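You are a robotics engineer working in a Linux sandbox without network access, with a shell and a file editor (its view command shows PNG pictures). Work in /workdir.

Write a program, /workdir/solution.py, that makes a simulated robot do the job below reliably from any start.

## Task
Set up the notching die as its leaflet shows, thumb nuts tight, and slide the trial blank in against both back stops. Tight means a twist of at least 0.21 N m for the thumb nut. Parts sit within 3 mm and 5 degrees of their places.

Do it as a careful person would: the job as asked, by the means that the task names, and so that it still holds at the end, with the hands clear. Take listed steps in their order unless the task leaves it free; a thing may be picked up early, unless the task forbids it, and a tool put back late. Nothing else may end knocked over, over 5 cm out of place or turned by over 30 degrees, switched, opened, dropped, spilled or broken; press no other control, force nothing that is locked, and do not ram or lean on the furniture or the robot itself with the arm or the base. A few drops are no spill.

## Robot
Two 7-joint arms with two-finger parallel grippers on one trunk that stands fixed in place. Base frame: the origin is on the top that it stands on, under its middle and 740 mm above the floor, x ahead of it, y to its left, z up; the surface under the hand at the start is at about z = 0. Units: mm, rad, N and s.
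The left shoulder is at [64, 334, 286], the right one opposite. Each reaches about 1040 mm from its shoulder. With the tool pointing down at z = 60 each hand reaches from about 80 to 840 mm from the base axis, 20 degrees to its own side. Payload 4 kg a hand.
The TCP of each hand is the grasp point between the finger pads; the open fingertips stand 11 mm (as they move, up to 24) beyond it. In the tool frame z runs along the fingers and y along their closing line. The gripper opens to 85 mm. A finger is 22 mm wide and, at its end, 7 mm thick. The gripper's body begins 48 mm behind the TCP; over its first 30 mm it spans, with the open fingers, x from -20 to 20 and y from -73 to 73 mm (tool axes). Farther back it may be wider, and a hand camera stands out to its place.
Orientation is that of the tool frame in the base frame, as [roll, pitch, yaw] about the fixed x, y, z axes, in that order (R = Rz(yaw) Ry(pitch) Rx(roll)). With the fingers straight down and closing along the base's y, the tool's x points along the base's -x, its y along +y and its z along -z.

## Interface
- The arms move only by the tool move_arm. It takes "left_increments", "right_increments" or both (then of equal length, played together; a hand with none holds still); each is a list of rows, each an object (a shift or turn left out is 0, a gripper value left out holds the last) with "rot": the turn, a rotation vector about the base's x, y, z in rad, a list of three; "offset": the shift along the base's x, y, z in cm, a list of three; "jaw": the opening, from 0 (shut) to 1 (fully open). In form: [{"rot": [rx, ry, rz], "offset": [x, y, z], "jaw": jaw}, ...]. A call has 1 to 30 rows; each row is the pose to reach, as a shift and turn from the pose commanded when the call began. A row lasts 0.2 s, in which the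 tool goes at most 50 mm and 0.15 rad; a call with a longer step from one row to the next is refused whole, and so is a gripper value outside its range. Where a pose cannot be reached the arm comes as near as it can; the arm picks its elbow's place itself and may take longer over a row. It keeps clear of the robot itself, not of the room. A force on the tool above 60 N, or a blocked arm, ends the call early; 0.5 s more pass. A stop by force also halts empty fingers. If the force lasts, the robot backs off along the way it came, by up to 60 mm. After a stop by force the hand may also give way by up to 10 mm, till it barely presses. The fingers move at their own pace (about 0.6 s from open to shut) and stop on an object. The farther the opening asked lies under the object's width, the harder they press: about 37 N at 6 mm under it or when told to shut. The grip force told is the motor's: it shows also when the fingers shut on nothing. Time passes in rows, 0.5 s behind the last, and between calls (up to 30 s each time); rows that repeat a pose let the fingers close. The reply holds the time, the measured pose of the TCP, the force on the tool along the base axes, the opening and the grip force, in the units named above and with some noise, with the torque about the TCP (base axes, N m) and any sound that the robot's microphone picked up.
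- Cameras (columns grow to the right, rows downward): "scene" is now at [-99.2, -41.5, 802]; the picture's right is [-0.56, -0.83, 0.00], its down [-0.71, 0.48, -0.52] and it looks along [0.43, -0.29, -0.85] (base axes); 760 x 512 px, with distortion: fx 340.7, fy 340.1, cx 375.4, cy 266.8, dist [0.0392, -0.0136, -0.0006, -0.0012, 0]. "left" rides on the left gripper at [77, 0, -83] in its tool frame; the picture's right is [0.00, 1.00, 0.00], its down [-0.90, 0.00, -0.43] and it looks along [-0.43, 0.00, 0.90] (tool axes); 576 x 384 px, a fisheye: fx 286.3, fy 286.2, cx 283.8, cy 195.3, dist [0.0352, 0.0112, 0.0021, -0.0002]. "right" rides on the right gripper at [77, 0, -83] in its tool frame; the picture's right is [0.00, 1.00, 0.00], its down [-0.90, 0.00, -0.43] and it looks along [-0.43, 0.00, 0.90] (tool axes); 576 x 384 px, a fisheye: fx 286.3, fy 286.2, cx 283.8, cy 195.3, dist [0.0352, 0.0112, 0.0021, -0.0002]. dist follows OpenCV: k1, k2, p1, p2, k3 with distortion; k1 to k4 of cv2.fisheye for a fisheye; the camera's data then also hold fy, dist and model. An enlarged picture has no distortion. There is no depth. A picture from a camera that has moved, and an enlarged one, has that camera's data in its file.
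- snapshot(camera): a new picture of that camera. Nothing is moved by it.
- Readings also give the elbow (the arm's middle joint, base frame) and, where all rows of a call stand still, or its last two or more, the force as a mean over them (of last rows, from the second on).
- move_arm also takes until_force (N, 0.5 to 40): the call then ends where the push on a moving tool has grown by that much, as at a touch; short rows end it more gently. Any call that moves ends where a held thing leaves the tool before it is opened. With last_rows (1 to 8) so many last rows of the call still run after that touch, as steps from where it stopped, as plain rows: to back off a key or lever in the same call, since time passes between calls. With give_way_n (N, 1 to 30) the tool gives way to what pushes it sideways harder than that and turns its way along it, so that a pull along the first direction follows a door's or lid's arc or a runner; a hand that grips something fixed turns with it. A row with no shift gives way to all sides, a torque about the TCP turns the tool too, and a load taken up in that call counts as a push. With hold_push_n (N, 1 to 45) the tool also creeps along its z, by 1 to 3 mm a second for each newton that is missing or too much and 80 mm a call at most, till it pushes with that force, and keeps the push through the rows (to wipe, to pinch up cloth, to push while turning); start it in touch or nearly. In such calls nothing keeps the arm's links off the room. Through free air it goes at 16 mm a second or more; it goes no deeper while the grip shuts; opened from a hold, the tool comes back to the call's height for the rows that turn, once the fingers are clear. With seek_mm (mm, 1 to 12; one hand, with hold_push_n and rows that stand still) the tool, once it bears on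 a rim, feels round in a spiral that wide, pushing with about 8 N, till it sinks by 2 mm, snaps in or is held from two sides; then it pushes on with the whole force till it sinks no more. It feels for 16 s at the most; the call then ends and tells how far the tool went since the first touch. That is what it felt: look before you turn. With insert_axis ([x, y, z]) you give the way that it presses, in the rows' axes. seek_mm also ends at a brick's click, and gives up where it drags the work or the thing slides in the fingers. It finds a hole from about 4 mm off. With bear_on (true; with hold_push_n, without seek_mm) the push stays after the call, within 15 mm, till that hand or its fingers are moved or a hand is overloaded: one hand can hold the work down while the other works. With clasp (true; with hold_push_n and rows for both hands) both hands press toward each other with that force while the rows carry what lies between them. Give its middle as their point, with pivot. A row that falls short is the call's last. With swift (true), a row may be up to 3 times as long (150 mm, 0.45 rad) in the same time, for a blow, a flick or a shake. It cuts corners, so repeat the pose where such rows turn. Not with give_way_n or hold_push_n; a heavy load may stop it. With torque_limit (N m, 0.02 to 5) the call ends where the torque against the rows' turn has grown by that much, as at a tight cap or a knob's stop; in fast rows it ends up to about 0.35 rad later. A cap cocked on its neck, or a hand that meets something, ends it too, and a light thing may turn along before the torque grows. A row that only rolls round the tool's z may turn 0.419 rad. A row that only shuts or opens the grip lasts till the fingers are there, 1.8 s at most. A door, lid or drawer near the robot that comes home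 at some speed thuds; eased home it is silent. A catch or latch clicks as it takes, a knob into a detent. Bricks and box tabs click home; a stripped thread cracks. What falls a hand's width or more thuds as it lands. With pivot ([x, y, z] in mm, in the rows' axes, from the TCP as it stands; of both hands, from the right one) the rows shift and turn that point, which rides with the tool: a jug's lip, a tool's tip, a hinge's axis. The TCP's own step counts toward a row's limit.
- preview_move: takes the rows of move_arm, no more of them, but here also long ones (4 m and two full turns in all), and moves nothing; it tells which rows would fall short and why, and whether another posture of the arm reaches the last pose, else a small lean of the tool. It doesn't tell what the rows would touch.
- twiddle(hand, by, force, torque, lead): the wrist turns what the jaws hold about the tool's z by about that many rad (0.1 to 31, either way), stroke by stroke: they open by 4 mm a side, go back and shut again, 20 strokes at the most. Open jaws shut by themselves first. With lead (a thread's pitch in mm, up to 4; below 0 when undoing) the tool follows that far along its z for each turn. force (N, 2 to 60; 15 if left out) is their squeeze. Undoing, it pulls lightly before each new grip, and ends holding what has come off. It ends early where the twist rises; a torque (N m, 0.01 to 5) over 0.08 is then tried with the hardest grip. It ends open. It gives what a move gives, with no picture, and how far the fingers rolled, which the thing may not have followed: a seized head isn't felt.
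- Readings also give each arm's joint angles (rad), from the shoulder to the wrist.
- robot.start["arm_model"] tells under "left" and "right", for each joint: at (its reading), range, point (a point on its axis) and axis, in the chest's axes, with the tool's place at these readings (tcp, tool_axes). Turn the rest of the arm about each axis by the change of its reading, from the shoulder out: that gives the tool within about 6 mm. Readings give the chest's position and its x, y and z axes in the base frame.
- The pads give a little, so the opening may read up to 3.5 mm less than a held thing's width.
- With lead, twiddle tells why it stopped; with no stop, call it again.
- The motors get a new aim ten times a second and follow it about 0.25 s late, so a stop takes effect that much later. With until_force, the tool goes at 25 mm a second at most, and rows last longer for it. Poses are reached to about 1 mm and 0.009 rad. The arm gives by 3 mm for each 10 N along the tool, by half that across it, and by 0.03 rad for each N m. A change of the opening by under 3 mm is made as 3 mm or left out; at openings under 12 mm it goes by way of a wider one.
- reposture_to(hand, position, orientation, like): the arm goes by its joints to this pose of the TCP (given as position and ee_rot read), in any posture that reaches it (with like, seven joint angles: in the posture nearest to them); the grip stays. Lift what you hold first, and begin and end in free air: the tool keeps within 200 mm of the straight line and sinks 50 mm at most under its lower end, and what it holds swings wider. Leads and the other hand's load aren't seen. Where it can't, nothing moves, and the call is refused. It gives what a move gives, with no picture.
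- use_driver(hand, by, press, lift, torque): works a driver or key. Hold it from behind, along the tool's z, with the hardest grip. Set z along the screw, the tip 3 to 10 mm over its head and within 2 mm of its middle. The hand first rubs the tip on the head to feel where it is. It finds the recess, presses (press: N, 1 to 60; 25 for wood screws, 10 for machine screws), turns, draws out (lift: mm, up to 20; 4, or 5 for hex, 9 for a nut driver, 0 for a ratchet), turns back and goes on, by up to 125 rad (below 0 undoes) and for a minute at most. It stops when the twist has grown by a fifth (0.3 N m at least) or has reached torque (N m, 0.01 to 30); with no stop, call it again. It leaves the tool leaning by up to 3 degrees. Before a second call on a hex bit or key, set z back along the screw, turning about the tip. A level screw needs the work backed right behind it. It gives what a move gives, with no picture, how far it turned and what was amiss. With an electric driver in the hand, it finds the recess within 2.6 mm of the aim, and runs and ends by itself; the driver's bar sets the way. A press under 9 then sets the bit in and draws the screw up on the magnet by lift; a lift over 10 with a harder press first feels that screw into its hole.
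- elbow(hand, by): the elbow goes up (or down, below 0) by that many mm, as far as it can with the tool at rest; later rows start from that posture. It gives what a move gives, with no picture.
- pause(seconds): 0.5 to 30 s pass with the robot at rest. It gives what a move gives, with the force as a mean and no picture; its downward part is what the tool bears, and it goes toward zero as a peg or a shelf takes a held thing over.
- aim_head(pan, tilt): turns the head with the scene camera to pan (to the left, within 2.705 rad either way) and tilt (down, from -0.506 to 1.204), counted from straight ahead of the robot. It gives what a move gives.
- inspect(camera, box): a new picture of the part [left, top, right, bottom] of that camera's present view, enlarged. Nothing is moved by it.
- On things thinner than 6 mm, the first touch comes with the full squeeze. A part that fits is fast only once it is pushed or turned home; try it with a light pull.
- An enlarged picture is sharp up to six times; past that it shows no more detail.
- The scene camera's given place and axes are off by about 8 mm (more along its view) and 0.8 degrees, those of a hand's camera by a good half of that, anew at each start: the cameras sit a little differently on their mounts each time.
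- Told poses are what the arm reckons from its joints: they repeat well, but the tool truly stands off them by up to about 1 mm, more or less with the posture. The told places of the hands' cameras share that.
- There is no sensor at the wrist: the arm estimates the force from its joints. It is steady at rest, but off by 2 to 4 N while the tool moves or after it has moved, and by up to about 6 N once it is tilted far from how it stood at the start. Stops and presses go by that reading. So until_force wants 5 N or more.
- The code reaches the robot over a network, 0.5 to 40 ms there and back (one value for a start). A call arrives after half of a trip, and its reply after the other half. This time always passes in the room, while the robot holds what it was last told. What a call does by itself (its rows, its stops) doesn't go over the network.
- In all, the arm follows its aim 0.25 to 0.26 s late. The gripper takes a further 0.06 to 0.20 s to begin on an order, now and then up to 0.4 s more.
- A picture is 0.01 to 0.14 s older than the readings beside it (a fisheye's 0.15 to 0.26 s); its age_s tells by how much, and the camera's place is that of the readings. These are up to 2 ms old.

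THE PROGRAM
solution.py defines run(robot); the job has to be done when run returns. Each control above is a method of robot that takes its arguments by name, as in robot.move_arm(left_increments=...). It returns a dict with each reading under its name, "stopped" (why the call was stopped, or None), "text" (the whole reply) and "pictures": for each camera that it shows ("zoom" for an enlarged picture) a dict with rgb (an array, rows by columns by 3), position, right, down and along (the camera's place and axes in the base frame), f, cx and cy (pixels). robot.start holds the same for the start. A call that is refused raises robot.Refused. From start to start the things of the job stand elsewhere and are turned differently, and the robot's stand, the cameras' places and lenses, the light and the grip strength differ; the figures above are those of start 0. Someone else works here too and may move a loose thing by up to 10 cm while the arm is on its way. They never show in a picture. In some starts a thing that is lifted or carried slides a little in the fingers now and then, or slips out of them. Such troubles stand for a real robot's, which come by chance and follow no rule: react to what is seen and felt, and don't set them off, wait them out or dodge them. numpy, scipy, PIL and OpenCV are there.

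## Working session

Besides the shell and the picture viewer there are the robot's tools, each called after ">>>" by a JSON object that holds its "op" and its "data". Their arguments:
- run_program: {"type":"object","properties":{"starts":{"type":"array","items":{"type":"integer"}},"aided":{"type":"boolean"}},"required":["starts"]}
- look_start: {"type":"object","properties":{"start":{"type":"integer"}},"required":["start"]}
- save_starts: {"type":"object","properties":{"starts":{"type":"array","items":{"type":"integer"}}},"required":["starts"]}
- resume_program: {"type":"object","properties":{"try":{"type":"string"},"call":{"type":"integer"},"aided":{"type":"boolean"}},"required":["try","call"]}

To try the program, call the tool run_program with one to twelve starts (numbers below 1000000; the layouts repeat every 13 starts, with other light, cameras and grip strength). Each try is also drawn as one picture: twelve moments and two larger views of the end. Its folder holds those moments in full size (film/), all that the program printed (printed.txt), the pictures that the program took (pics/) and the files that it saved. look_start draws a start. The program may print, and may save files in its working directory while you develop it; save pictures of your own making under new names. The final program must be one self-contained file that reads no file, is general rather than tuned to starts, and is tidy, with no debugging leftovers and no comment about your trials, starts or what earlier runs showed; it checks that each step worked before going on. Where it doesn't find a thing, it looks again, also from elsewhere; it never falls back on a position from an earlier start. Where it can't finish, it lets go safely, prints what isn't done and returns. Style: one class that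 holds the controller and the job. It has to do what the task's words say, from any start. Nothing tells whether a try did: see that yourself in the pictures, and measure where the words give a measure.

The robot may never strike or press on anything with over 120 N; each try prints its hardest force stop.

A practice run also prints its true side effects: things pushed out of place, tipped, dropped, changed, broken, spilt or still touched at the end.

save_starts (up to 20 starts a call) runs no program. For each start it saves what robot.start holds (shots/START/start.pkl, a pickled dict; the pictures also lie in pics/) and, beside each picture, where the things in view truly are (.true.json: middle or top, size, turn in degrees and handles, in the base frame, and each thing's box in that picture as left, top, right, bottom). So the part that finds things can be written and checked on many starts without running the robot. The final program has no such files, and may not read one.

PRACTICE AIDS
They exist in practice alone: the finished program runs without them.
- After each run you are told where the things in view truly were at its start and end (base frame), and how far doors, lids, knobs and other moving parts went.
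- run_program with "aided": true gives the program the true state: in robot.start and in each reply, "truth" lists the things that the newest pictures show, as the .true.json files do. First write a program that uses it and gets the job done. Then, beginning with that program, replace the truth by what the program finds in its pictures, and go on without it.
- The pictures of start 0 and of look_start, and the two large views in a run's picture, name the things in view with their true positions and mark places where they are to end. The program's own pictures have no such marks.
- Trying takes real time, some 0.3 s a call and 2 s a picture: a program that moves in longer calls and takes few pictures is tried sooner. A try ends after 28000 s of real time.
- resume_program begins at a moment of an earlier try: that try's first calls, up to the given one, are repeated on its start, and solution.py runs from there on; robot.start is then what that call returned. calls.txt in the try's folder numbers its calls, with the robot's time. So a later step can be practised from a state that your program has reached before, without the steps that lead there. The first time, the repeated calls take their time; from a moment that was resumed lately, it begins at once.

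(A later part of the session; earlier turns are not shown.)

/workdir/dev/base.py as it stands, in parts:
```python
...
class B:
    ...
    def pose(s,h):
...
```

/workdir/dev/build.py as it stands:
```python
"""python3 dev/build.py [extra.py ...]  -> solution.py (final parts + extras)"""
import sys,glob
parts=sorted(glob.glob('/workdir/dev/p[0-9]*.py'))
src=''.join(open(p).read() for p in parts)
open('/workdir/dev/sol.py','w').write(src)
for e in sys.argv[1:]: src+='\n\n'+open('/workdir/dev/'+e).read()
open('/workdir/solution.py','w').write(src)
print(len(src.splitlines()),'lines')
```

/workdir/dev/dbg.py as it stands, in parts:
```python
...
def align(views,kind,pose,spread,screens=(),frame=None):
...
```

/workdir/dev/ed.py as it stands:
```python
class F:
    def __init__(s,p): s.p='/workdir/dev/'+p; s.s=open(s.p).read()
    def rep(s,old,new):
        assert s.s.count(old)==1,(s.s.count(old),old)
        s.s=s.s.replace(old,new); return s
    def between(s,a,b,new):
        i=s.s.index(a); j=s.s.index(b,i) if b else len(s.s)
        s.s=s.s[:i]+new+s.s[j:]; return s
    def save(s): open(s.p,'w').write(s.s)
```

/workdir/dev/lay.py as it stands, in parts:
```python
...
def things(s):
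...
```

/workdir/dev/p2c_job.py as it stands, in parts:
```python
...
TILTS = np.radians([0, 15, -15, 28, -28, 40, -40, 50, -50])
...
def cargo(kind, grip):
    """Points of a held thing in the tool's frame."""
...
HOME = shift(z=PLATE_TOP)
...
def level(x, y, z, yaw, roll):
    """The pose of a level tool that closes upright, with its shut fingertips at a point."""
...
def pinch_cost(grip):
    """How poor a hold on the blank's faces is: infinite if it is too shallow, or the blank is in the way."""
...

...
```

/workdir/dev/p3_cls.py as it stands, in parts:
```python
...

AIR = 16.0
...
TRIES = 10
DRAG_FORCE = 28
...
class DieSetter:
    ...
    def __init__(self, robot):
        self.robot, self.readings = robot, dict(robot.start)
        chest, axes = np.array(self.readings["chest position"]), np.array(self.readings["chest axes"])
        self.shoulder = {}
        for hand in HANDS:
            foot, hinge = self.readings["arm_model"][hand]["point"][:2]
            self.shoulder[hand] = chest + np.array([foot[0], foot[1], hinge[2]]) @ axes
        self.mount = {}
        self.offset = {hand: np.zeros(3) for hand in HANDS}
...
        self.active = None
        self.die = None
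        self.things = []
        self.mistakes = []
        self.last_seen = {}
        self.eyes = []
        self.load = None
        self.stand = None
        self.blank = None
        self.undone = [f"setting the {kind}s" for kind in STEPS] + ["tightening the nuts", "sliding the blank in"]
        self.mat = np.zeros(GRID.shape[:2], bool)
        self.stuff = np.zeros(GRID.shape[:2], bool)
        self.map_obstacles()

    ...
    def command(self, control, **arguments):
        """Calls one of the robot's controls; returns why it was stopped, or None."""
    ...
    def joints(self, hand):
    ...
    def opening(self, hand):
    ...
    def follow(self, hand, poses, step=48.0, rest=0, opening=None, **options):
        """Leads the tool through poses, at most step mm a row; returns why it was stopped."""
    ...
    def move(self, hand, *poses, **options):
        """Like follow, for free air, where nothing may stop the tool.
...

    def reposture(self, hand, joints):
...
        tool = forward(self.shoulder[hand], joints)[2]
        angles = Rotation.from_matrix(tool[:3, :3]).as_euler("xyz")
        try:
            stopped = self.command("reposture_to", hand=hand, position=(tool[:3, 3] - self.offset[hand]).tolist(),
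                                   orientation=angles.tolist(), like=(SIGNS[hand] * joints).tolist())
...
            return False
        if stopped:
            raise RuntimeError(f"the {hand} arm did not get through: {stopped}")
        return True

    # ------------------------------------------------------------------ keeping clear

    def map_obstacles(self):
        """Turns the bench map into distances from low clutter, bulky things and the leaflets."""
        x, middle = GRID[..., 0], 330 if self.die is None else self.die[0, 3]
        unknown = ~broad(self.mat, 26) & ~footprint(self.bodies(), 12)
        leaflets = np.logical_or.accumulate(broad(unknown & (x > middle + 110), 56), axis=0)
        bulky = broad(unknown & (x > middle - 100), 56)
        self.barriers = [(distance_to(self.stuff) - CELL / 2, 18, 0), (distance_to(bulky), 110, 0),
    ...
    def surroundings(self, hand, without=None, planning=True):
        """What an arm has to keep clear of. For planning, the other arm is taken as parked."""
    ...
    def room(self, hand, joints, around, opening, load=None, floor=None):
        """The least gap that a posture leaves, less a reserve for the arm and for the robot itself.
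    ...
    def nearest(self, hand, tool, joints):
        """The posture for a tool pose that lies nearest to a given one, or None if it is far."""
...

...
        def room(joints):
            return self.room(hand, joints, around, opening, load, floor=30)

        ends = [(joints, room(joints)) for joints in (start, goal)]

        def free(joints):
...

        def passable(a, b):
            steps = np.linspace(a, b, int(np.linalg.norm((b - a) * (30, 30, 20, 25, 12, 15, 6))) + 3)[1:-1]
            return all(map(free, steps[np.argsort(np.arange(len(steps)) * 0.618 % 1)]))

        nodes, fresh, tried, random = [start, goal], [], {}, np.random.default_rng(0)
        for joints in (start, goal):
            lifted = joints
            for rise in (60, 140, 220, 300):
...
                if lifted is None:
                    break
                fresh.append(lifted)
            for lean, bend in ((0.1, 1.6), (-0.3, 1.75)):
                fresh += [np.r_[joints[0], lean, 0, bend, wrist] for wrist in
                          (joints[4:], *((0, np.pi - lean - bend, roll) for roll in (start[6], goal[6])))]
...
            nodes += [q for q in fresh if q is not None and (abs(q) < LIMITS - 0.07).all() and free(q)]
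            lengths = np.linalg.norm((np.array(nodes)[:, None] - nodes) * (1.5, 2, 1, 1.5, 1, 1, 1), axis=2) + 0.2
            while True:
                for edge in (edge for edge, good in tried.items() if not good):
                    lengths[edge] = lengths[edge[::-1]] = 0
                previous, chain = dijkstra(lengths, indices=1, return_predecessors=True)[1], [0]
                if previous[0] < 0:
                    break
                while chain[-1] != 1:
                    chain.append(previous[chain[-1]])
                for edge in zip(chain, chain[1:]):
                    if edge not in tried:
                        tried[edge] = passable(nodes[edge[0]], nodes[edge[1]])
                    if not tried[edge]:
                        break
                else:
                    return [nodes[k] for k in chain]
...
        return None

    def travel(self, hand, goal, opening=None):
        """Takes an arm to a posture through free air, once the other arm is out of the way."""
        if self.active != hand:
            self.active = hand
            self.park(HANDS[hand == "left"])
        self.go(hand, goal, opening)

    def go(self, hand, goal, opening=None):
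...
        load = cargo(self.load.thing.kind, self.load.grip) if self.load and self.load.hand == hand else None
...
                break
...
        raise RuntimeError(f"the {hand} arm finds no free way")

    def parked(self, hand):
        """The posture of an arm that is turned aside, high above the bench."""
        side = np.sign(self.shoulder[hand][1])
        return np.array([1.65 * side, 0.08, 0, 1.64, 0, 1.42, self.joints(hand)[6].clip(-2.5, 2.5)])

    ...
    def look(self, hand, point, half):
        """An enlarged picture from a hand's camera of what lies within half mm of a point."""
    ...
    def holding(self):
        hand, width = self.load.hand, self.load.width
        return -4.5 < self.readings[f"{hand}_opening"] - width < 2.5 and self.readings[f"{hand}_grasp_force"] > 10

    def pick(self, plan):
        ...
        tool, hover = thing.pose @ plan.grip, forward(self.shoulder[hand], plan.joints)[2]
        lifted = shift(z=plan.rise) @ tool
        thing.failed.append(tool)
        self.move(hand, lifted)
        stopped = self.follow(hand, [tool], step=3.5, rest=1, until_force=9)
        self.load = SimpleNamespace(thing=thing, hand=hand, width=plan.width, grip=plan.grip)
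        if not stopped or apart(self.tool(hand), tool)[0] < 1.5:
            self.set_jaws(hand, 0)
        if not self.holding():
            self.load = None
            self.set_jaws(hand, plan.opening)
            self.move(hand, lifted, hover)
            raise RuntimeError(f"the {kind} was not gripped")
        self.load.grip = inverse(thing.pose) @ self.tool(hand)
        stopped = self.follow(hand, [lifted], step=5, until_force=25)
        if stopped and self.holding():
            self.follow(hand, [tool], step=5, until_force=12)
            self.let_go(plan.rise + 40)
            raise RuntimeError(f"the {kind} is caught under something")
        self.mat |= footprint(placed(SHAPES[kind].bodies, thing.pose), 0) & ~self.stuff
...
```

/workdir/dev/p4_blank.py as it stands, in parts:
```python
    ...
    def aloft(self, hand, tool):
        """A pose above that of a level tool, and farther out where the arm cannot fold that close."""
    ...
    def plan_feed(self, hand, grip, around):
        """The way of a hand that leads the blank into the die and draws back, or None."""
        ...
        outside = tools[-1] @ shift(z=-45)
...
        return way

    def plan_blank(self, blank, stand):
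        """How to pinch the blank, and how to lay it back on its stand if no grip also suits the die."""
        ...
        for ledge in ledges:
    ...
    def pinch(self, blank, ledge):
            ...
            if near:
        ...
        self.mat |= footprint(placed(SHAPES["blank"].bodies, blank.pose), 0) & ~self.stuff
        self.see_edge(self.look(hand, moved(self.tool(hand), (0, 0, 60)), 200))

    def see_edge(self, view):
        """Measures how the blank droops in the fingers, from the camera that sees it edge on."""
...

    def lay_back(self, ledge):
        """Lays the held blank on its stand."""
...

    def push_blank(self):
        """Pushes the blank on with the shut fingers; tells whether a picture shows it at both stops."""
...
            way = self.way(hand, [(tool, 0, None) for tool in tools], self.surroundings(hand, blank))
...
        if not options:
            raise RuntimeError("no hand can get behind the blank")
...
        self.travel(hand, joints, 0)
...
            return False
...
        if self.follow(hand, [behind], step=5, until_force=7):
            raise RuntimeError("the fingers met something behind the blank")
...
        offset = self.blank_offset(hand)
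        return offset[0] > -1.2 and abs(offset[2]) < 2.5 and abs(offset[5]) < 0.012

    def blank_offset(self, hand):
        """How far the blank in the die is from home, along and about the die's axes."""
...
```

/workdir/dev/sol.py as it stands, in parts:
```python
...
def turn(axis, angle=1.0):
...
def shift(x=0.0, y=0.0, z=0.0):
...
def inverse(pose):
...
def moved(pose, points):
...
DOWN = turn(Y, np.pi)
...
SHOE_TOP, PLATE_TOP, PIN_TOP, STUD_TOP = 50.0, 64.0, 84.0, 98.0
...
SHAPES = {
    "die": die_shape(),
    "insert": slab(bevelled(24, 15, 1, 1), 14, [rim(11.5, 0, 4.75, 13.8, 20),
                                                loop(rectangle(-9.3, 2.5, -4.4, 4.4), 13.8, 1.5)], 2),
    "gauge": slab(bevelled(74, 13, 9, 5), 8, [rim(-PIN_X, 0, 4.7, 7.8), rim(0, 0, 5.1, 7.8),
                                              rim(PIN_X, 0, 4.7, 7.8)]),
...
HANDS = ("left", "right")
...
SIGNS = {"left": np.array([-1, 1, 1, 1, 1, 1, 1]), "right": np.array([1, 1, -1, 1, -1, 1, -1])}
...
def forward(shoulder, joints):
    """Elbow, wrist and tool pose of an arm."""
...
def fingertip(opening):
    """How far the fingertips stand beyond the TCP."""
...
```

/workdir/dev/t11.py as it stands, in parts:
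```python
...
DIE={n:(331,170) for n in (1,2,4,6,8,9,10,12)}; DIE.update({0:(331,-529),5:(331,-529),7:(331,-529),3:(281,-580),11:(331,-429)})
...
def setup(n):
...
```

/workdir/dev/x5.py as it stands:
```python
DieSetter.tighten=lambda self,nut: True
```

```bash
cd /workdir && python3 - <<'E'
import sys; sys.path.insert(0,'/workdir/dev')
from ed import F
f=F('p3_cls.py')
f.between('    def route(self','        def room(joints):','''    def route(self, hand, start, goal, around, opening, load, rounds=10):
        """Postures that lead to a goal through free air when the joints go straight between them, or None."""
''')
f.rep('''            return room(joints) >= min(AIR, *(gap - 2 + 30 * np.linalg.norm(joints - q) for q, gap in ends))
''','''            return (all(abs(joints - q).max() > 0.2 for q in self.refused[hand])
                    and room(joints) >= min(AIR, *(gap - 2 + 30 * np.linalg.norm(joints - q) for q, gap in ends)))
''')
f.rep('''                lifted = self.nearest(hand, shift(z=rise) @ forward(shoulder, joints)[2], lifted)''','''                lifted = self.nearest(hand, shift(z=rise) @ forward(self.shoulder[hand], joints)[2], lifted)''')
f.rep('for _ in range(12):\n            nodes','for _ in range(rounds):\n            nodes')
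f.between('            fresh = [np.mean(random','    def travel(','''            fresh = [end + random.random() ** 2 * (random.choice(nodes) - end) + random.normal(0, 0.25, 7)
                     for end in 20 * (start, goal)]
        return None

''')
f.between('    def go(self','    def parked(','''    def go(self, hand, goal, opening=None):
        """Takes an arm to a posture, by another way wherever the robot refuses one."""
        load = cargo(self.load.thing.kind, self.load.grip) if self.load and self.load.hand == hand else None
        around = self.surroundings(hand, planning=False)
        self.refused[hand].clear()
        for stride in (1.3, 0.5, 0.5, 0.3, 0.3):
            route = self.route(hand, self.joints(hand), goal, around, self.opening(hand), load)
            if route is None:
                break
            steps = [joints for start, end in zip(route, route[1:]) for joints in
                     np.linspace(start, end, int((abs(end - start) * STRIDE).max() / stride) + 2)[1:]]
            refused = next((joints for joints in steps if not self.reposture(hand, joints)), None)
            if refused is None or abs(self.joints(hand) - goal).max() < 0.35:
                return self.move(hand, forward(self.shoulder[hand], goal)[2], rest=1, opening=opening)
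            if stride < 1 and min(abs(refused - end).max() for end in (goal, self.joints(hand))) > 0.25:
                self.refused[hand].append(refused)
        raise RuntimeError(f"the {hand} arm finds no free way")

''')
f.between('    def reposture(self','    # ------------------------------------------------------------------ keeping clear','''    def reposture(self, hand, joints):
        """Goes to a posture by the joints; returns False if the robot refuses to."""
        tool = forward(self.shoulder[hand], joints)[2]
        angles = Rotation.from_matrix(tool[:3, :3]).as_euler("xyz")
        try:
            stopped = self.command("reposture_to", hand=hand, position=(tool[:3, 3] - self.offset[hand]).tolist(),
                                   orientation=angles.tolist(), like=(SIGNS[hand] * joints).tolist())
        except RuntimeError:
            return False
        if stopped:
            raise RuntimeError(f"the {hand} arm did not get through: {stopped}")
        return True

''')
f.rep('''        self.active = None
''','''        self.refused = {hand: [] for hand in HANDS}
        self.active = None
''')
f.rep('AIR = 16.0\n','AIR = 16.0\nSTRIDE = np.array([1, 1, 1, 1, 1, 1, 0.5])\n')
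f.save()

f=F('p4_blank.py')
f.between('''        stations = [(self.aloft(hand, tools[0]), 1, cargo''','    def plan_blank','''        load = cargo("blank", grip)
        stations = [(self.aloft(hand, tools[0]), 1, load)] + [(tool, 12, None) for tool in tools]
        way = self.way(hand, stations + [(outside, 12, None), (self.aloft(hand, outside), 12, None)], around)
        if way and not self.route(hand, np.r_[self.parked(hand)[:6], way.joints[6]], way.joints, around, 1, load, 1):
            way.cost += 4
        return way

''')
f.between('    def push_blank','    def blank_offset','''    def push_blank(self):
        """Pushes the blank on with the shut fingers; tells whether a picture shows it at both stops."""
        blank, options, along = self.blank, [], self.die[:3, 0]
        start = (inverse(self.die) @ blank.pose)[0, 3] - 14
        for (cost, tool), hand in product(pushings(), self.mount):
            tools = [self.die @ shift(x, 0, z) @ tool for x, z in ((-10, 110), (0, 0), (start, 0), (start, 60))]
            way = self.way(hand, [(tool, 0, None) for tool in tools], self.surroundings(hand, blank))
            options += [(cost + way.cost + (hand != self.active), hand, way.joints, tools)] if way else []
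        if not options:
            raise RuntimeError("no hand can get behind the blank")
        _, hand, joints, (above, home, behind, hover) = min(options, key=lambda option: option[0])
        self.travel(hand, joints, 0)
        if self.blank_offset(hand)[0] < start + 6:
            return False
        self.move(hand, hover, shift(z=25) @ behind, step=25)
        if self.follow(hand, [behind], step=5, until_force=7):
            raise RuntimeError("the fingers met something behind the blank")
        if not self.follow(hand, [shift(*-4 * along) @ home], step=3, rest=1, until_force=12):
            self.follow(hand, [shift(*4 * along) @ home], step=0.5, rest=1, until_force=7)
        self.follow(hand, [shift(*-10 * along) @ self.tool(hand)], step=3)
        self.move(hand, above, step=15, rest=2)
        offset = self.blank_offset(hand)
        return offset[0] > -1.2 and abs(offset[2]) < 2.5 and abs(offset[5]) < 0.012

''')
f.save()
f=F('p2c_job.py')
f.s+='''

def pushings():
    """Ways to set the sides of the shut fingers against the edge of the blank at home: a cost and the tool's pose."""
    for side, lean, yaw in product(TILTS[:5], TILTS[:7], (0, np.pi)):
        contact = shift(-SHAPES["blank"].size[0] / 2 - 11 / np.cos(lean), 0, PLATE_TOP)
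        facing = turn(X, side) @ turn(Y, lean) @ turn(Z, yaw) @ DOWN
        yield 3 * side ** 2 + lean ** 2 + (lean > 0), contact @ facing @ shift(z=15 - fingertip(0))
'''
f.save()
E
python3 dev/build.py; cat > dev/t19.py <<'E'
from t11 import *
for n in (1,0,3,11):
    d=setup(n); blank=d.things[0]; blank.pose=d.die@shift(-57)@HOME; hand='left' if DIE[n][1]>0 else 'right'; res=[]
    for cost,tool in pushings():
        tools=[d.die@shift(x,0,z)@tool for x,z in ((-10,110),(0,0),(-71,0),(-71,60))]
        w=d.way(hand,[(t,0,None) for t in tools],d.surroundings(hand,blank))
        if w: res.append((round(float(cost+w.cost),2),tool[:3,2].round(2).tolist(),tool[0,0].round(),w.joints.round(1).tolist()))
    print(n,len(res),*sorted(res)[:3],sep='\n  ')
    ar=d.surroundings(hand,blank); t=time.time()
    for y,yaw,roll in product(range(-70,71,14),range(-3,4),(np.pi/2,-np.pi/2)):
        g=level(-34,y,0,yaw*np.pi/12,roll)
        w=pinch_cost(g)<np.inf and d.plan_feed(hand,g,ar)
        if w: print('   ',y,yaw*15,round(roll),round(float(pinch_cost(g)),2),round(float(w.cost),2),w.joints.round(1))
    print(time.time()-t)
E
cd dev; python3 t19.py
```

```text
1835 lines
1
  26
  (0.35, [0.0, 0.26, -0.97], np.float64(-1.0), [-0.9, 0.2, 0.0, 2.1, 0.2, 1.0, 2.1])
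  (0.35, [-0.0, 0.26, -0.97], np.float64(1.0), [-0.9, 0.2, 0.0, 2.1, 0.2, 1.0, -1.0])
  (1.06, [0.26, 0.45, -0.85], np.float64(-1.0), [-1.2, 0.3, 0.0, 2.2, 0.5, 1.1, 1.7])
    -70 -15 2 0.86 4.81 [-2.6  1.2  0.   2.3  0.9  1.3  1.3]
    -56 -15 2 0.76 4.82 [-2.6  1.2  0.   2.4  0.8  1.2  1.2]
    -56 0 2 0.82 5.74 [-2.4  1.1  0.   2.2  0.7  1.4  1.4]
    -42 -15 2 0.68 5.95 [-2.7  1.2  0.   2.4  0.8  1.2  1.2]
    -42 0 2 0.73 4.48 [-2.4  1.1  0.   2.2  0.7  1.3  1.4]
    -28 0 2 0.66 4.51 [-2.5  1.1  0.   2.2  0.7  1.3  1.4]
    -14 0 2 0.61 4.55 [-2.5  1.2  0.   2.3  0.7  1.3  1.4]
    -14 0 -2 0.61 5.29 [-2.5  1.2  0.   2.3  0.7  1.3 -1.7]
    0 0 2 0.6 2.21 [-2.6  1.2  0.   2.3  0.6  1.3  1.4]
    0 0 -2 0.6 4.59 [-2.6  1.2  0.   2.3  0.6  1.3 -1.8]
    14 0 -2 0.61 0.6 [-2.6  1.2  0.   2.3  0.6  1.2 -1.8]
    14 15 2 0.58 1.39 [-2.6  1.2  0.3  2.2  0.4  1.2  1.8]
    28 0 -2 0.66 0.67 [-2.4  1.2 -0.3  2.3  0.6  1.4 -2. ]
    28 15 2 0.61 1.46 [-2.4  1.1  0.   2.2  0.5  1.3  1.5]
    42 0 -2 0.73 2.07 [-2.4  1.2 -0.3  2.4  0.6  1.3 -2. ]
    42 15 -2 0.68 5.42 [-2.4  1.1  0.   2.2  0.5  1.3 -1.7]
    56 15 -2 0.76 0.54 [-2.4  1.2  0.   2.3  0.5  1.3 -1.7]
    70 15 -2 0.86 5.3 [-2.2  1.2 -0.3  2.3  0.5  1.4 -2. ]
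10.32813310623169
0
  32
  (0.26, [0.0, 0.26, -0.97], np.float64(-1.0), [-1.0, 0.3, 0.0, 2.1, 0.2, 1.1, 2.1])
  (0.26, [-0.0, 0.26, -0.97], np.float64(1.0), [-1.0, 0.3, 0.0, 2.1, 0.2, 1.1, -1.1])
  (0.49, [0.26, 0.25, -0.93], np.float64(-1.0), [-1.2, 0.2, 0.0, 2.2, 0.4, 1.0, 1.7])
    -70 -15 2 0.86 0.79 [-2.5  1.2  0.   2.3  1.   1.3  1.3]
    -70 -15 -2 0.86 0.79 [-2.5  1.2  0.   2.3  1.   1.3 -1.8]
    -70 0 2 0.93 0.44 [-2.3  1.1  0.   2.1  0.8  1.5  1.5]
    -70 0 -2 0.93 0.44 [-2.3  1.1  0.   2.1  0.8  1.5 -1.6]
    -70 15 2 0.95 0.49 [-2.1  1.1  0.   1.9  0.7  1.6  1.7]
    -70 15 -2 0.95 0.49 [-2.1  1.1  0.   1.9  0.7  1.6 -1.5]
    -70 30 2 0.99 0.64 [-2.   1.2  0.   1.7  0.6  1.8  1.8]
    -70 30 -2 0.99 0.64 [-2.   1.2  0.   1.7  0.6  1.8 -1.4]
    -70 45 2 1.01 1.27 [-2.2  1.3  0.6  1.5  0.3  1.7  2.3]
    -70 45 -2 1.01 1.27 [-2.2  1.3  0.6  1.5  0.3  1.7 -0.9]
    -56 -15 2 0.76 0.8 [-2.5  1.2  0.   2.3  0.9  1.3  1.3]
    -56 -15 -2 0.76 0.8 [-2.5  1.2  0.   2.3  0.9  1.3 -1.9]
    -56 0 2 0.82 0.43 [-2.3  1.1  0.   2.1  0.8  1.4  1.5]
    -56 0 -2 0.82 0.43 [-2.3  1.1  0.   2.1  0.8  1.4 -1.6]
    -56 15 2 0.85 0.48 [-2.2  1.1  0.   1.9  0.7  1.6  1.7]
    -56 15 -2 0.85 0.48 [-2.2  1.1  0.   1.9  0.7  1.6 -1.5]
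    -56 30 2 0.88 0.62 [-2.   1.2  0.   1.7  0.6  1.7  1.7]
    -56 30 -2 0.88 0.62 [-2.   1.2  0.   1.7  0.6  1.7 -1.4]
    -56 45 2 0.89 1.26 [-2.   1.2  0.3  1.6  0.4  1.8  2. ]
    -56 45 -2 0.89 1.26 [-2.   1.2  0.3  1.6  0.4  1.8 -1.1]
    -42 -15 2 0.68 0.81 [-2.5  1.2  0.   2.3  0.9  1.3  1.3]
    -42 -15 -2 0.68 0.81 [-2.5  1.2  0.   2.3  0.9  1.3 -1.9]
    -42 0 2 0.73 0.42 [-2.4  1.1  0.   2.1  0.8  1.4  1.5]
    -42 0 -2 0.73 0.42 [-2.4  1.1  0.   2.1  0.8  1.4 -1.7]
    -42 15 2 0.75 0.48 [-2.2  1.1  0.   2.   0.7  1.6  1.6]
    -42 15 -2 0.75 0.48 [-2.2  1.1  0.   2.   0.7  1.6 -1.5]
    -42 30 2 0.77 0.61 [-2.   1.1  0.   1.8  0.6  1.7  1.7]
    -42 30 -2 0.77 0.61 [-2.   1.1  0.   1.8  0.6  1.7 -1.4]
    -42 45 2 0.78 1.22 [-2.1  1.2  0.3  1.6  0.4  1.7  2. ]
    -42 45 -2 0.78 1.22 [-2.1  1.2  0.3  1.6  0.4  1.7 -1.1]
    -28 -15 2 0.61 0.82 [-2.6  1.2  0.   2.3  0.9  1.2  1.3]
    -28 -15 -2 0.61 0.82 [-2.6  1.2  0.   2.3  0.9  1.2 -1.9]
    -28 0 2 0.66 0.44 [-2.4  1.1  0.   2.2  0.8  1.4  1.5]
    -28 0 -2 0.66 0.44 [-2.4  1.1  0.   2.2  0.8  1.4 -1.7]
    -28 15 2 0.67 0.47 [-2.2  1.1  0.   2.   0.7  1.5  1.6]
    -28 15 -2 0.67 0.47 [-2.2  1.1  0.   2.   0.7  1.5 -1.5]
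    -28 30 2 0.68 0.61 [-2.   1.1  0.   1.8  0.6  1.7  1.7]
    -28 30 -2 0.68 0.61 [-2.   1.1  0.   1.8  0.6  1.7 -1.4]
    -28 45 2 0.68 0.87 [-2.1  1.2  0.3  1.7  0.4  1.7  2. ]
    -28 45 -2 0.68 0.87 [-2.1  1.2  0.3  1.7  0.4  1.7 -1.2]
    -14 -15 2 0.58 0.88 [-2.4  1.2 -0.3  2.4  0.9  1.4  1. ]
    -14 -15 -2 0.58 0.88 [-2.4  1.2 -0.3  2.4  0.9  1.4 -2.1]
    -14 0 2 0.61 0.46 [-2.4  1.1  0.   2.2  0.7  1.4  1.4]
    -14 0 -2 0.61 0.46 [-2.4  1.1  0.   2.2  0.7  1.4 -1.7]
    -14 15 2 0.61 0.46 [-2.2  1.1  0.   2.   0.7  1.5  1.6]
    -14 15 -2 0.61 0.46 [-2.2  1.1  0.   2.   0.7  1.5 -1.6]
    -14 30 2 0.61 0.6 [-2.   1.1  0.   1.9  0.6  1.6  1.7]
    -14 30 -2 0.61 0.6 [-2.   1.1  0.   1.9  0.6  1.6 -1.5]
    -14 45 2 0.6 0.86 [-2.1  1.2  0.3  1.7  0.4  1.7  2. ]
    -14 45 -2 0.6 0.86 [-2.1  1.2  0.3  1.7  0.4  1.7 -1.2]
    0 -15 -2 0.58 0.82 [-2.7  1.2  0.   2.4  0.8  1.2 -1.9]
    0 0 2 0.6 0.48 [-2.5  1.1  0.   2.2  0.7  1.3  1.4]
    0 0 -2 0.6 0.48 [-2.5  1.1  0.   2.2  0.7  1.3 -1.7]
    0 15 2 0.58 0.46 [-2.2  1.1  0.   2.1  0.6  1.5  1.6]
    0 15 -2 0.58 0.46 [-2.2  1.1  0.   2.1  0.6  1.5 -1.6]
    0 30 2 0.56 0.6 [-2.1  1.1  0.   1.9  0.6  1.6  1.7]
    0 30 -2 0.56 0.6 [-2.1  1.1  0.   1.9  0.6  1.6 -1.5]
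    0 45 2 0.54 0.82 [-1.9  1.2  0.   1.7  0.5  1.7  1.7]
    0 45 -2 0.54 0.82 [-1.9  1.2  0.   1.7  0.5  1.7 -1.4]
    14 0 2 0.61 0.52 [-2.5  1.2  0.   2.2  0.7  1.3  1.4]
    14 0 -2 0.61 0.52 [-2.5  1.2  0.   2.2  0.7  1.3 -1.7]
    14 15 2 0.58 0.45 [-2.3  1.1  0.   2.1  0.6  1.4  1.5]
    14 15 -2 0.58 0.45 [-2.3  1.1  0.   2.1  0.6  1.4 -1.6]
    14 30 2 0.55 0.59 [-2.1  1.1  0.   1.9  0.5  1.6  1.6]
    14 30 -2 0.55 0.59 [-2.1  1.1  0.   1.9  0.5  1.6 -1.5]
    14 45 2 0.51 0.8 [-1.9  1.2  0.   1.8  0.5  1.7  1.7]
    14 45 -2 0.51 0.8 [-1.9  1.2  0.   1.8  0.5  1.7 -1.4]
    28 0 2 0.66 0.56 [-2.5  1.2  0.   2.3  0.6  1.3  1.4]
    28 0 -2 0.66 0.56 [-2.5  1.2  0.   2.3  0.6  1.3 -1.7]
    28 15 2 0.61 0.44 [-2.3  1.1  0.   2.1  0.6  1.4  1.5]
    28 15 -2 0.61 0.44 [-2.3  1.1  0.   2.1  0.6  1.4 -1.6]
    28 30 2 0.57 0.59 [-2.1  1.1  0.   2.   0.5  1.5  1.6]
    28 30 -2 0.57 0.59 [-2.1  1.1  0.   2.   0.5  1.5 -1.5]
    28 45 2 0.52 0.79 [-1.9  1.1  0.   1.8  0.4  1.7  1.7]
    28 45 -2 0.52 0.79 [-1.9  1.1  0.   1.8  0.4  1.7 -1.5]
    42 0 -2 0.73 0.6 [-2.6  1.2  0.   2.3  0.6  1.2 -1.8]
    42 15 2 0.68 0.44 [-2.3  1.1  0.   2.2  0.6  1.4  1.5]
    42 15 -2 0.68 0.44 [-2.3  1.1  0.   2.2  0.6  1.4 -1.6]
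    42 30 2 0.63 0.58 [-2.1  1.1  0.   2.   0.5  1.5  1.6]
    42 30 -2 0.63 0.58 [-2.1  1.1  0.   2.   0.5  1.5 -1.5]
    42 45 2 0.57 0.79 [-1.9  1.1  0.   1.9  0.4  1.6  1.7]
    42 45 -2 0.57 0.79 [-1.9  1.1  0.   1.9  0.4  1.6 -1.5]
    56 0 -2 0.82 0.61 [-2.6  1.2  0.   2.3  0.6  1.2 -1.8]
    56 15 2 0.76 0.45 [-2.4  1.1  0.   2.2  0.5  1.4  1.5]
    56 15 -2 0.76 0.45 [-2.4  1.1  0.   2.2  0.5  1.4 -1.6]
    56 30 2 0.7 0.58 [-2.1  1.1  0.   2.1  0.5  1.5  1.6]
    56 30 -2 0.7 0.58 [-2.1  1.1  0.   2.1  0.5  1.5 -1.6]
    56 45 2 0.64 1.13 [-1.9  1.1  0.   1.9  0.4  1.6  1.6]
    56 45 -2 0.64 1.13 [-1.9  1.1  0.   1.9  0.4  1.6 -1.5]
    70 0 -2 0.93 0.67 [-2.4  1.2 -0.3  2.3  0.6  1.3 -2. ]
    70 15 -2 0.86 0.47 [-2.4  1.1  0.   2.2  0.5  1.3 -1.7]
    70 30 2 0.8 0.57 [-2.2  1.1  0.   2.1  0.5  1.4  1.6]
    70 30 -2 0.8 0.57 [-2.2  1.1  0.   2.1  0.5  1.4 -1.6]
    70 45 2 0.74 1.13 [-1.9  1.1  0.   2.   0.4  1.6  1.6]
    70 45 -2 0.74 1.13 [-1.9  1.1  0.   2.   0.4  1.6 -1.5]
10.47618579864502
3
  36
  (0.1, [0.0, 0.0, -1.0], np.float64(-1.0), [-1.1, 0.1, 0.0, 2.2, 0.0, 0.8, 2.1])
  (0.1, [-0.0, 0.0, -1.0], np.float64(1.0), [-1.1, 0.1, 0.0, 2.2, -0.0, 0.8, -1.1])
  (0.24, [0.0, 0.26, -0.97], np.float64(-1.0), [-1.2, 0.3, 0.0, 2.0, 0.1, 1.1, 1.9])
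    -70 -30 2 0.8 1.0 [-2.6  1.2  0.   2.3  1.1  1.4  1.3]
    -70 -30 -2 0.8 1.0 [-2.6  1.2  0.   2.3  1.1  1.4 -1.9]
    -70 -15 2 0.86 0.56 [-2.4  1.1  0.   2.1  1.   1.5  1.5]
    -70 -15 -2 0.86 0.56 [-2.4  1.1  0.   2.1  1.   1.5 -1.6]
    -70 0 2 0.93 0.43 [-2.3  1.1  0.   1.8  0.8  1.6  1.7]
    -70 0 -2 0.93 0.43 [-2.3  1.1  0.   1.8  0.8  1.6 -1.4]
    -70 15 2 0.95 0.51 [-2.2  1.2  0.   1.6  0.7  1.8  1.8]
    -70 15 -2 0.95 0.51 [-2.2  1.2  0.   1.6  0.7  1.8 -1.3]
    -70 30 2 0.99 0.71 [-2.4  1.3  0.6  1.4  0.3  1.7  2.3]
    -70 30 -2 0.99 0.71 [-2.4  1.3  0.6  1.4  0.3  1.7 -0.9]
    -70 45 2 1.01 1.59 [-2.3  1.5  0.9  1.2  0.1  1.9  2.5]
    -70 45 -2 1.01 1.59 [-2.3  1.5  0.9  1.2  0.1  1.9 -0.6]
    -56 -30 2 0.7 1.0 [-2.6  1.2  0.   2.3  1.1  1.3  1.2]
    -56 -30 -2 0.7 1.0 [-2.6  1.2  0.   2.3  1.1  1.3 -1.9]
    -56 -15 2 0.76 0.55 [-2.5  1.1  0.   2.1  0.9  1.5  1.5]
    -56 -15 -2 0.76 0.55 [-2.5  1.1  0.   2.1  0.9  1.5 -1.6]
    -56 0 2 0.82 0.42 [-2.3  1.1  0.   1.9  0.8  1.6  1.7]
    -56 0 -2 0.82 0.42 [-2.3  1.1  0.   1.9  0.8  1.6 -1.5]
    -56 15 2 0.85 0.48 [-2.2  1.2  0.   1.7  0.7  1.8  1.8]
    -56 15 -2 0.85 0.48 [-2.2  1.2  0.   1.7  0.7  1.8 -1.4]
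    -56 30 2 0.88 0.71 [-2.2  1.2  0.3  1.5  0.5  1.8  2.1]
    -56 30 -2 0.88 0.71 [-2.2  1.2  0.3  1.5  0.5  1.8 -1.1]
    -56 45 2 0.89 1.52 [-2.3  1.5  0.9  1.3  0.1  1.9  2.5]
    -56 45 -2 0.89 1.52 [-2.3  1.5  0.9  1.3  0.1  1.9 -0.6]
    -42 -30 2 0.63 1.01 [-2.7  1.2  0.   2.3  1.   1.3  1.2]
    -42 -30 -2 0.63 1.01 [-2.7  1.2  0.   2.3  1.   1.3 -1.9]
    -42 -15 2 0.68 0.56 [-2.5  1.1  0.   2.1  0.9  1.4  1.5]
    -42 -15 -2 0.68 0.56 [-2.5  1.1  0.   2.1  0.9  1.4 -1.7]
    -42 0 2 0.73 0.41 [-2.4  1.1  0.   1.9  0.8  1.6  1.6]
    -42 0 -2 0.73 0.41 [-2.4  1.1  0.   1.9  0.8  1.6 -1.5]
    -42 15 2 0.75 0.47 [-2.2  1.2  0.   1.7  0.7  1.7  1.8]
    -42 15 -2 0.75 0.47 [-2.2  1.2  0.   1.7  0.7  1.7 -1.4]
    -42 30 2 0.77 0.68 [-2.2  1.2  0.3  1.5  0.4  1.8  2. ]
    -42 30 -2 0.77 0.68 [-2.2  1.2  0.3  1.5  0.4  1.8 -1.1]
    -42 45 2 0.78 1.44 [-2.4  1.5  0.9  1.3  0.1  1.8  2.5]
    -42 45 -2 0.78 1.44 [-2.4  1.5  0.9  1.3  0.1  1.8 -0.6]
    -28 -30 2 0.57 1.01 [-2.7  1.2  0.   2.3  1.   1.3  1.2]
    -28 -30 -2 0.57 1.01 [-2.7  1.2  0.   2.3  1.   1.3 -1.9]
    -28 -15 2 0.61 0.57 [-2.5  1.1  0.   2.1  0.9  1.4  1.5]
    -28 -15 -2 0.61 0.57 [-2.5  1.1  0.   2.1  0.9  1.4 -1.7]
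    -28 0 2 0.66 0.4 [-2.4  1.1  0.   1.9  0.8  1.6  1.6]
    -28 0 -2 0.66 0.4 [-2.4  1.1  0.   1.9  0.8  1.6 -1.5]
    -28 15 2 0.67 0.46 [-2.2  1.1  0.   1.8  0.7  1.7  1.7]
    -28 15 -2 0.67 0.46 [-2.2  1.1  0.   1.8  0.7  1.7 -1.4]
    -28 30 2 0.68 0.65 [-2.3  1.2  0.3  1.6  0.4  1.7  2. ]
    -28 30 -2 0.68 0.65 [-2.3  1.2  0.3  1.6  0.4  1.7 -1.1]
    -28 45 2 0.68 1.03 [-2.4  1.4  0.9  1.4  0.1  1.8  2.5]
    -28 45 -2 0.68 1.03 [-2.4  1.4  0.9  1.4  0.1  1.8 -0.6]
    -14 -30 2 0.55 1.05 [-2.8  1.2  0.   2.4  1.   1.3  1.2]
    -14 -30 -2 0.55 1.05 [-2.8  1.2  0.   2.4  1.   1.3 -1.9]
    -14 -15 2 0.58 0.59 [-2.6  1.1  0.   2.2  0.8  1.4  1.4]
    -14 -15 -2 0.58 0.59 [-2.6  1.1  0.   2.2  0.8  1.4 -1.7]
    -14 0 2 0.61 0.4 [-2.4  1.1  0.   2.   0.7  1.5  1.6]
    -14 0 -2 0.61 0.4 [-2.4  1.1  0.   2.   0.7  1.5 -1.5]
    -14 15 2 0.61 0.45 [-2.2  1.1  0.   1.8  0.6  1.7  1.7]
    -14 15 -2 0.61 0.45 [-2.2  1.1  0.   1.8  0.6  1.7 -1.4]
    -14 30 2 0.61 0.65 [-2.3  1.2  0.3  1.6  0.4  1.7  2. ]
    -14 30 -2 0.61 0.65 [-2.3  1.2  0.3  1.6  0.4  1.7 -1.1]
    -14 45 2 0.6 0.98 [-2.4  1.4  0.9  1.5  0.   1.8  2.5]
    -14 45 -2 0.6 0.98 [-2.4  1.4  0.9  1.5  0.   1.8 -0.7]
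    0 -30 2 0.56 1.11 [-2.6  1.2 -0.3  2.4  1.   1.5  1. ]
    0 -30 -2 0.56 1.11 [-2.6  1.2 -0.3  2.4  1.   1.5 -2.1]
    0 -15 2 0.58 0.6 [-2.6  1.1  0.   2.2  0.8  1.4  1.4]
    0 -15 -2 0.58 0.6 [-2.6  1.1  0.   2.2  0.8  1.4 -1.7]
    0 0 2 0.6 0.39 [-2.4  1.1  0.   2.   0.7  1.5  1.6]
    0 0 -2 0.6 0.39 [-2.4  1.1  0.   2.   0.7  1.5 -1.6]
    0 15 2 0.58 0.45 [-2.3  1.1  0.   1.8  0.6  1.7  1.7]
    0 15 -2 0.58 0.45 [-2.3  1.1  0.   1.8  0.6  1.7 -1.5]
    0 30 2 0.56 0.66 [-2.1  1.2  0.   1.7  0.5  1.8  1.8]
    0 30 -2 0.56 0.66 [-2.1  1.2  0.   1.7  0.5  1.8 -1.4]
    0 45 2 0.54 0.93 [-2.3  1.3  0.6  1.5  0.2  1.8  2.2]
    0 45 -2 0.54 0.93 [-2.3  1.3  0.6  1.5  0.2  1.8 -0.9]
    14 -15 2 0.61 0.61 [-2.7  1.1  0.   2.2  0.8  1.4  1.4]
    14 -15 -2 0.61 0.61 [-2.7  1.1  0.   2.2  0.8  1.4 -1.7]
    14 0 2 0.61 0.38 [-2.5  1.1  0.   2.   0.7  1.5  1.6]
    14 0 -2 0.61 0.38 [-2.5  1.1  0.   2.   0.7  1.5 -1.6]
    14 15 2 0.58 0.44 [-2.3  1.1  0.   1.9  0.6  1.6  1.7]
    14 15 -2 0.58 0.44 [-2.3  1.1  0.   1.9  0.6  1.6 -1.5]
    14 30 2 0.55 0.6 [-2.1  1.2  0.   1.7  0.5  1.8  1.7]
    14 30 -2 0.55 0.6 [-2.1  1.2  0.   1.7  0.5  1.8 -1.4]
    14 45 2 0.51 0.89 [-2.3  1.3  0.6  1.6  0.2  1.7  2.2]
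    14 45 -2 0.51 0.89 [-2.3  1.3  0.6  1.6  0.2  1.7 -0.9]
    28 -15 2 0.67 0.61 [-2.7  1.1  0.   2.2  0.7  1.3  1.4]
    28 -15 -2 0.67 0.61 [-2.7  1.1  0.   2.2  0.7  1.3 -1.7]
    28 0 2 0.66 0.37 [-2.5  1.1  0.   2.1  0.7  1.5  1.5]
    28 0 -2 0.66 0.37 [-2.5  1.1  0.   2.1  0.7  1.5 -1.6]
    28 15 2 0.61 0.43 [-2.3  1.1  0.   1.9  0.6  1.6  1.6]
    28 15 -2 0.61 0.43 [-2.3  1.1  0.   1.9  0.6  1.6 -1.5]
    28 30 2 0.57 0.57 [-2.1  1.2  0.   1.7  0.5  1.7  1.7]
    28 30 -2 0.57 0.57 [-2.1  1.2  0.   1.7  0.5  1.7 -1.4]
    28 45 2 0.52 0.87 [-2.2  1.2  0.3  1.6  0.3  1.8  2. ]
    28 45 -2 0.52 0.87 [-2.2  1.2  0.3  1.6  0.3  1.8 -1.2]
    42 -15 2 0.75 0.63 [-2.7  1.2  0.   2.2  0.7  1.3  1.4]
    42 -15 -2 0.75 0.63 [-2.7  1.2  0.   2.2  0.7  1.3 -1.7]
    42 0 2 0.73 0.36 [-2.5  1.1  0.   2.1  0.6  1.5  1.5]
    42 0 -2 0.73 0.36 [-2.5  1.1  0.   2.1  0.6  1.5 -1.6]
    42 15 2 0.68 0.43 [-2.3  1.1  0.   1.9  0.5  1.6  1.6]
    42 15 -2 0.68 0.43 [-2.3  1.1  0.   1.9  0.5  1.6 -1.5]
    42 30 2 0.63 0.57 [-2.2  1.1  0.   1.8  0.5  1.7  1.7]
    42 30 -2 0.63 0.57 [-2.2  1.1  0.   1.8  0.5  1.7 -1.4]
    42 45 2 0.57 0.83 [-2.2  1.2  0.3  1.7  0.3  1.7  2. ]
    42 45 -2 0.57 0.83 [-2.2  1.2  0.3  1.7  0.3  1.7 -1.2]
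    56 -15 -2 0.85 0.67 [-2.8  1.2  0.   2.3  0.7  1.3 -1.8]
    56 0 2 0.82 0.35 [-2.6  1.1  0.   2.1  0.6  1.4  1.5]
    56 0 -2 0.82 0.35 [-2.6  1.1  0.   2.1  0.6  1.4 -1.6]
    56 15 2 0.76 0.42 [-2.4  1.1  0.   2.   0.5  1.6  1.6]
    56 15 -2 0.76 0.42 [-2.4  1.1  0.   2.   0.5  1.6 -1.5]
    56 30 2 0.7 0.56 [-2.2  1.1  0.   1.8  0.4  1.7  1.7]
    56 30 -2 0.7 0.56 [-2.2  1.1  0.   1.8  0.4  1.7 -1.5]
    56 45 2 0.64 1.17 [-2.2  1.2  0.3  1.7  0.3  1.7  2. ]
    56 45 -2 0.64 1.17 [-2.2  1.2  0.3  1.7  0.3  1.7 -1.2]
    70 -15 -2 0.95 0.77 [-2.8  1.2  0.   2.3  0.6  1.3 -1.8]
    70 0 2 0.93 0.35 [-2.6  1.1  0.   2.1  0.6  1.4  1.5]
    70 0 -2 0.93 0.35 [-2.6  1.1  0.   2.1  0.6  1.4 -1.6]
    70 15 2 0.86 0.41 [-2.4  1.1  0.   2.   0.5  1.5  1.6]
    70 15 -2 0.86 0.41 [-2.4  1.1  0.   2.   0.5  1.5 -1.5]
    70 30 2 0.8 0.56 [-2.2  1.1  0.   1.9  0.4  1.6  1.7]
    70 30 -2 0.8 0.56 [-2.2  1.1  0.   1.9  0.4  1.6 -1.5]
    70 45 2 0.74 1.13 [-2.   1.2  0.   1.7  0.4  1.7  1.7]
    70 45 -2 0.74 1.13 [-2.   1.2  0.   1.7  0.4  1.7 -1.4]
13.59624457359314
11
  18
  (1.36, [-0.47, 0.0, -0.88], np.float64(1.0), [-0.3, 0.3, 0.0, 2.1, -0.1, 1.2, -0.2])
  (1.39, [-0.26, 0.25, -0.93], np.float64(-1.0), [-0.6, 0.2, 0.0, 2.1, 0.1, 1.1, 2.5])
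  (1.39, [-0.26, 0.25, -0.93], np.float64(1.0), [-0.6, 0.2, 0.0, 2.1, 0.1, 1.1, -0.7])
    -70 0 2 0.93 4.95 [-2.5  1.2  0.   2.3  0.6  1.3  1.4]
    -70 0 -2 0.93 4.95 [-2.5  1.2  0.   2.3  0.6  1.3 -1.7]
    -70 15 2 0.95 0.74 [-2.3  1.1  0.   2.1  0.6  1.4  1.5]
    -70 15 -2 0.95 0.74 [-2.3  1.1  0.   2.1  0.6  1.4 -1.6]
    -70 30 2 0.99 0.72 [-2.1  1.1  0.   2.   0.5  1.5  1.6]
    -70 30 -2 0.99 0.72 [-2.1  1.1  0.   2.   0.5  1.5 -1.5]
    -70 45 2 1.01 1.14 [-1.9  1.1  0.   1.8  0.4  1.7  1.7]
    -70 45 -2 1.01 1.14 [-1.9  1.1  0.   1.8  0.4  1.7 -1.5]
    -56 0 -2 0.82 4.98 [-2.6  1.2  0.   2.3  0.6  1.2 -1.8]
    -56 15 2 0.85 4.73 [-2.3  1.1  0.   2.2  0.6  1.4  1.5]
    -56 15 -2 0.85 0.73 [-2.3  1.1  0.   2.2  0.6  1.4 -1.6]
    -56 30 2 0.88 0.71 [-2.1  1.1  0.   2.   0.5  1.5  1.6]
    -56 30 -2 0.88 0.71 [-2.1  1.1  0.   2.   0.5  1.5 -1.5]
    -56 45 2 0.89 1.13 [-1.9  1.1  0.   1.9  0.4  1.6  1.7]
    -56 45 -2 0.89 1.13 [-1.9  1.1  0.   1.9  0.4  1.6 -1.5]
    -42 0 -2 0.73 5.06 [-2.4  1.2 -0.3  2.3  0.7  1.4 -2. ]
    -42 15 2 0.75 4.75 [-2.4  1.1  0.   2.2  0.5  1.3  1.5]
    -42 15 -2 0.75 4.75 [-2.4  1.1  0.   2.2  0.5  1.3 -1.7]
    -42 30 2 0.77 0.71 [-2.1  1.1  0.   2.1  0.5  1.5  1.6]
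    -42 30 -2 0.77 0.71 [-2.1  1.1  0.   2.1  0.5  1.5 -1.6]
    -42 45 2 0.78 1.13 [-1.9  1.1  0.   1.9  0.4  1.6  1.6]
    -42 45 -2 0.78 1.13 [-1.9  1.1  0.   1.9  0.4  1.6 -1.5]
    -28 0 -2 0.66 5.06 [-2.4  1.2 -0.3  2.3  0.6  1.3 -2. ]
    -28 15 -2 0.67 4.77 [-2.4  1.1  0.   2.2  0.5  1.3 -1.7]
    -28 30 2 0.68 0.7 [-2.2  1.1  0.   2.1  0.5  1.4  1.6]
    -28 30 -2 0.68 0.7 [-2.2  1.1  0.   2.1  0.5  1.4 -1.6]
    -28 45 2 0.68 0.78 [-1.9  1.1  0.   2.   0.4  1.6  1.6]
    -28 45 -2 0.68 0.78 [-1.9  1.1  0.   2.   0.4  1.6 -1.5]
    -14 15 -2 0.61 4.81 [-2.4  1.2  0.   2.2  0.5  1.3 -1.7]
    -14 30 2 0.61 4.7 [-2.2  1.1  0.   2.1  0.4  1.4  1.5]
    -14 30 -2 0.61 4.7 [-2.2  1.1  0.   2.1  0.4  1.4 -1.6]
    -14 45 2 0.6 0.78 [-2.   1.1  0.   2.   0.4  1.5  1.6]
    -14 45 -2 0.6 0.78 [-2.   1.1  0.   2.   0.4  1.5 -1.5]
    0 15 -2 0.58 4.86 [-2.5  1.2  0.   2.3  0.4  1.2 -1.7]
    0 30 2 0.56 4.69 [-2.2  1.1  0.   2.2  0.4  1.4  1.5]
    0 30 -2 0.56 4.69 [-2.2  1.1  0.   2.2  0.4  1.4 -1.6]
    0 45 2 0.54 4.78 [-2.   1.1  0.   2.1  0.4  1.5  1.6]
    0 45 -2 0.54 0.78 [-2.   1.1  0.   2.1  0.4  1.5 -1.5]
    14 30 -2 0.55 4.68 [-2.2  1.1  0.   2.2  0.4  1.3 -1.6]
    14 45 2 0.51 4.77 [-2.   1.1  0.   2.1  0.4  1.4  1.6]
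    14 45 -2 0.51 0.77 [-2.   1.1  0.   2.1  0.4  1.4 -1.6]
    28 30 -2 0.57 4.71 [-2.3  1.2  0.   2.2  0.4  1.3 -1.6]
    28 45 2 0.52 4.77 [-2.   1.1  0.   2.1  0.4  1.4  1.6]
    28 45 -2 0.52 0.77 [-2.   1.1  0.   2.1  0.4  1.4 -1.6]
    42 30 -2 0.63 5.25 [-2.3  1.2  0.   2.3  0.3  1.2 -1.6]
    42 45 2 0.57 5.27 [-2.   1.2  0.   2.2  0.3  1.4  1.6]
    42 45 -2 0.57 4.76 [-2.   1.2  0.   2.2  0.3  1.4 -1.6]
    56 45 -2 0.64 5.11 [-2.   1.2  0.   2.2  0.3  1.3 -1.6]
    70 45 -2 0.74 5.12 [-2.1  1.2  0.   2.2  0.3  1.3 -1.6]
15.840615272521973
```

```bash
cd /workdir && python3 - <<'E'
import sys; sys.path.insert(0,'/workdir/dev')
from ed import F
f=F('p4_blank.py')
f.between('''        self.see_edge(self.look(hand, moved(self.tool(hand), (0, 0, 60)), 200))

    def see_edge''','    def lay_back','''        if not self.holding():
            raise RuntimeError("the blank was not gripped")

''')
f.rep('''        self.see_edge(self.look(hand, moved(self.tool(hand), (0, 0, 60)), 200))
        stopped''','''        if not self.holding():
            raise RuntimeError("the blank has left the fingers")
        stopped''')
f.rep('''        self.look(hand, moved(self.tool(hand), (0, 0, 60)), 200)
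''','')
f.save()
f=F('p3_cls.py')
f.rep('''        hand, width = self.load.hand, self.load.width
        return -4.5''','''        """Whether the load is still in the fingers. The blank is too thin to feel, so it is looked for."""
        hand, width = self.load.hand, self.load.width
        if self.load.thing.kind == "blank":
            tool = self.tool(hand)
            view = self.look(hand, moved(tool, (0, 0, 60)), 200)
            return align([view], "blank", tool @ inverse(self.load.grip), (0, 1, 0, 0.02, 0, 0.02), frame=tool)[1] > 0.6
        return -4.5''')
f.save()
E
python3 dev/build.py dbg.py x5.py
```

```text
1905 lines
```

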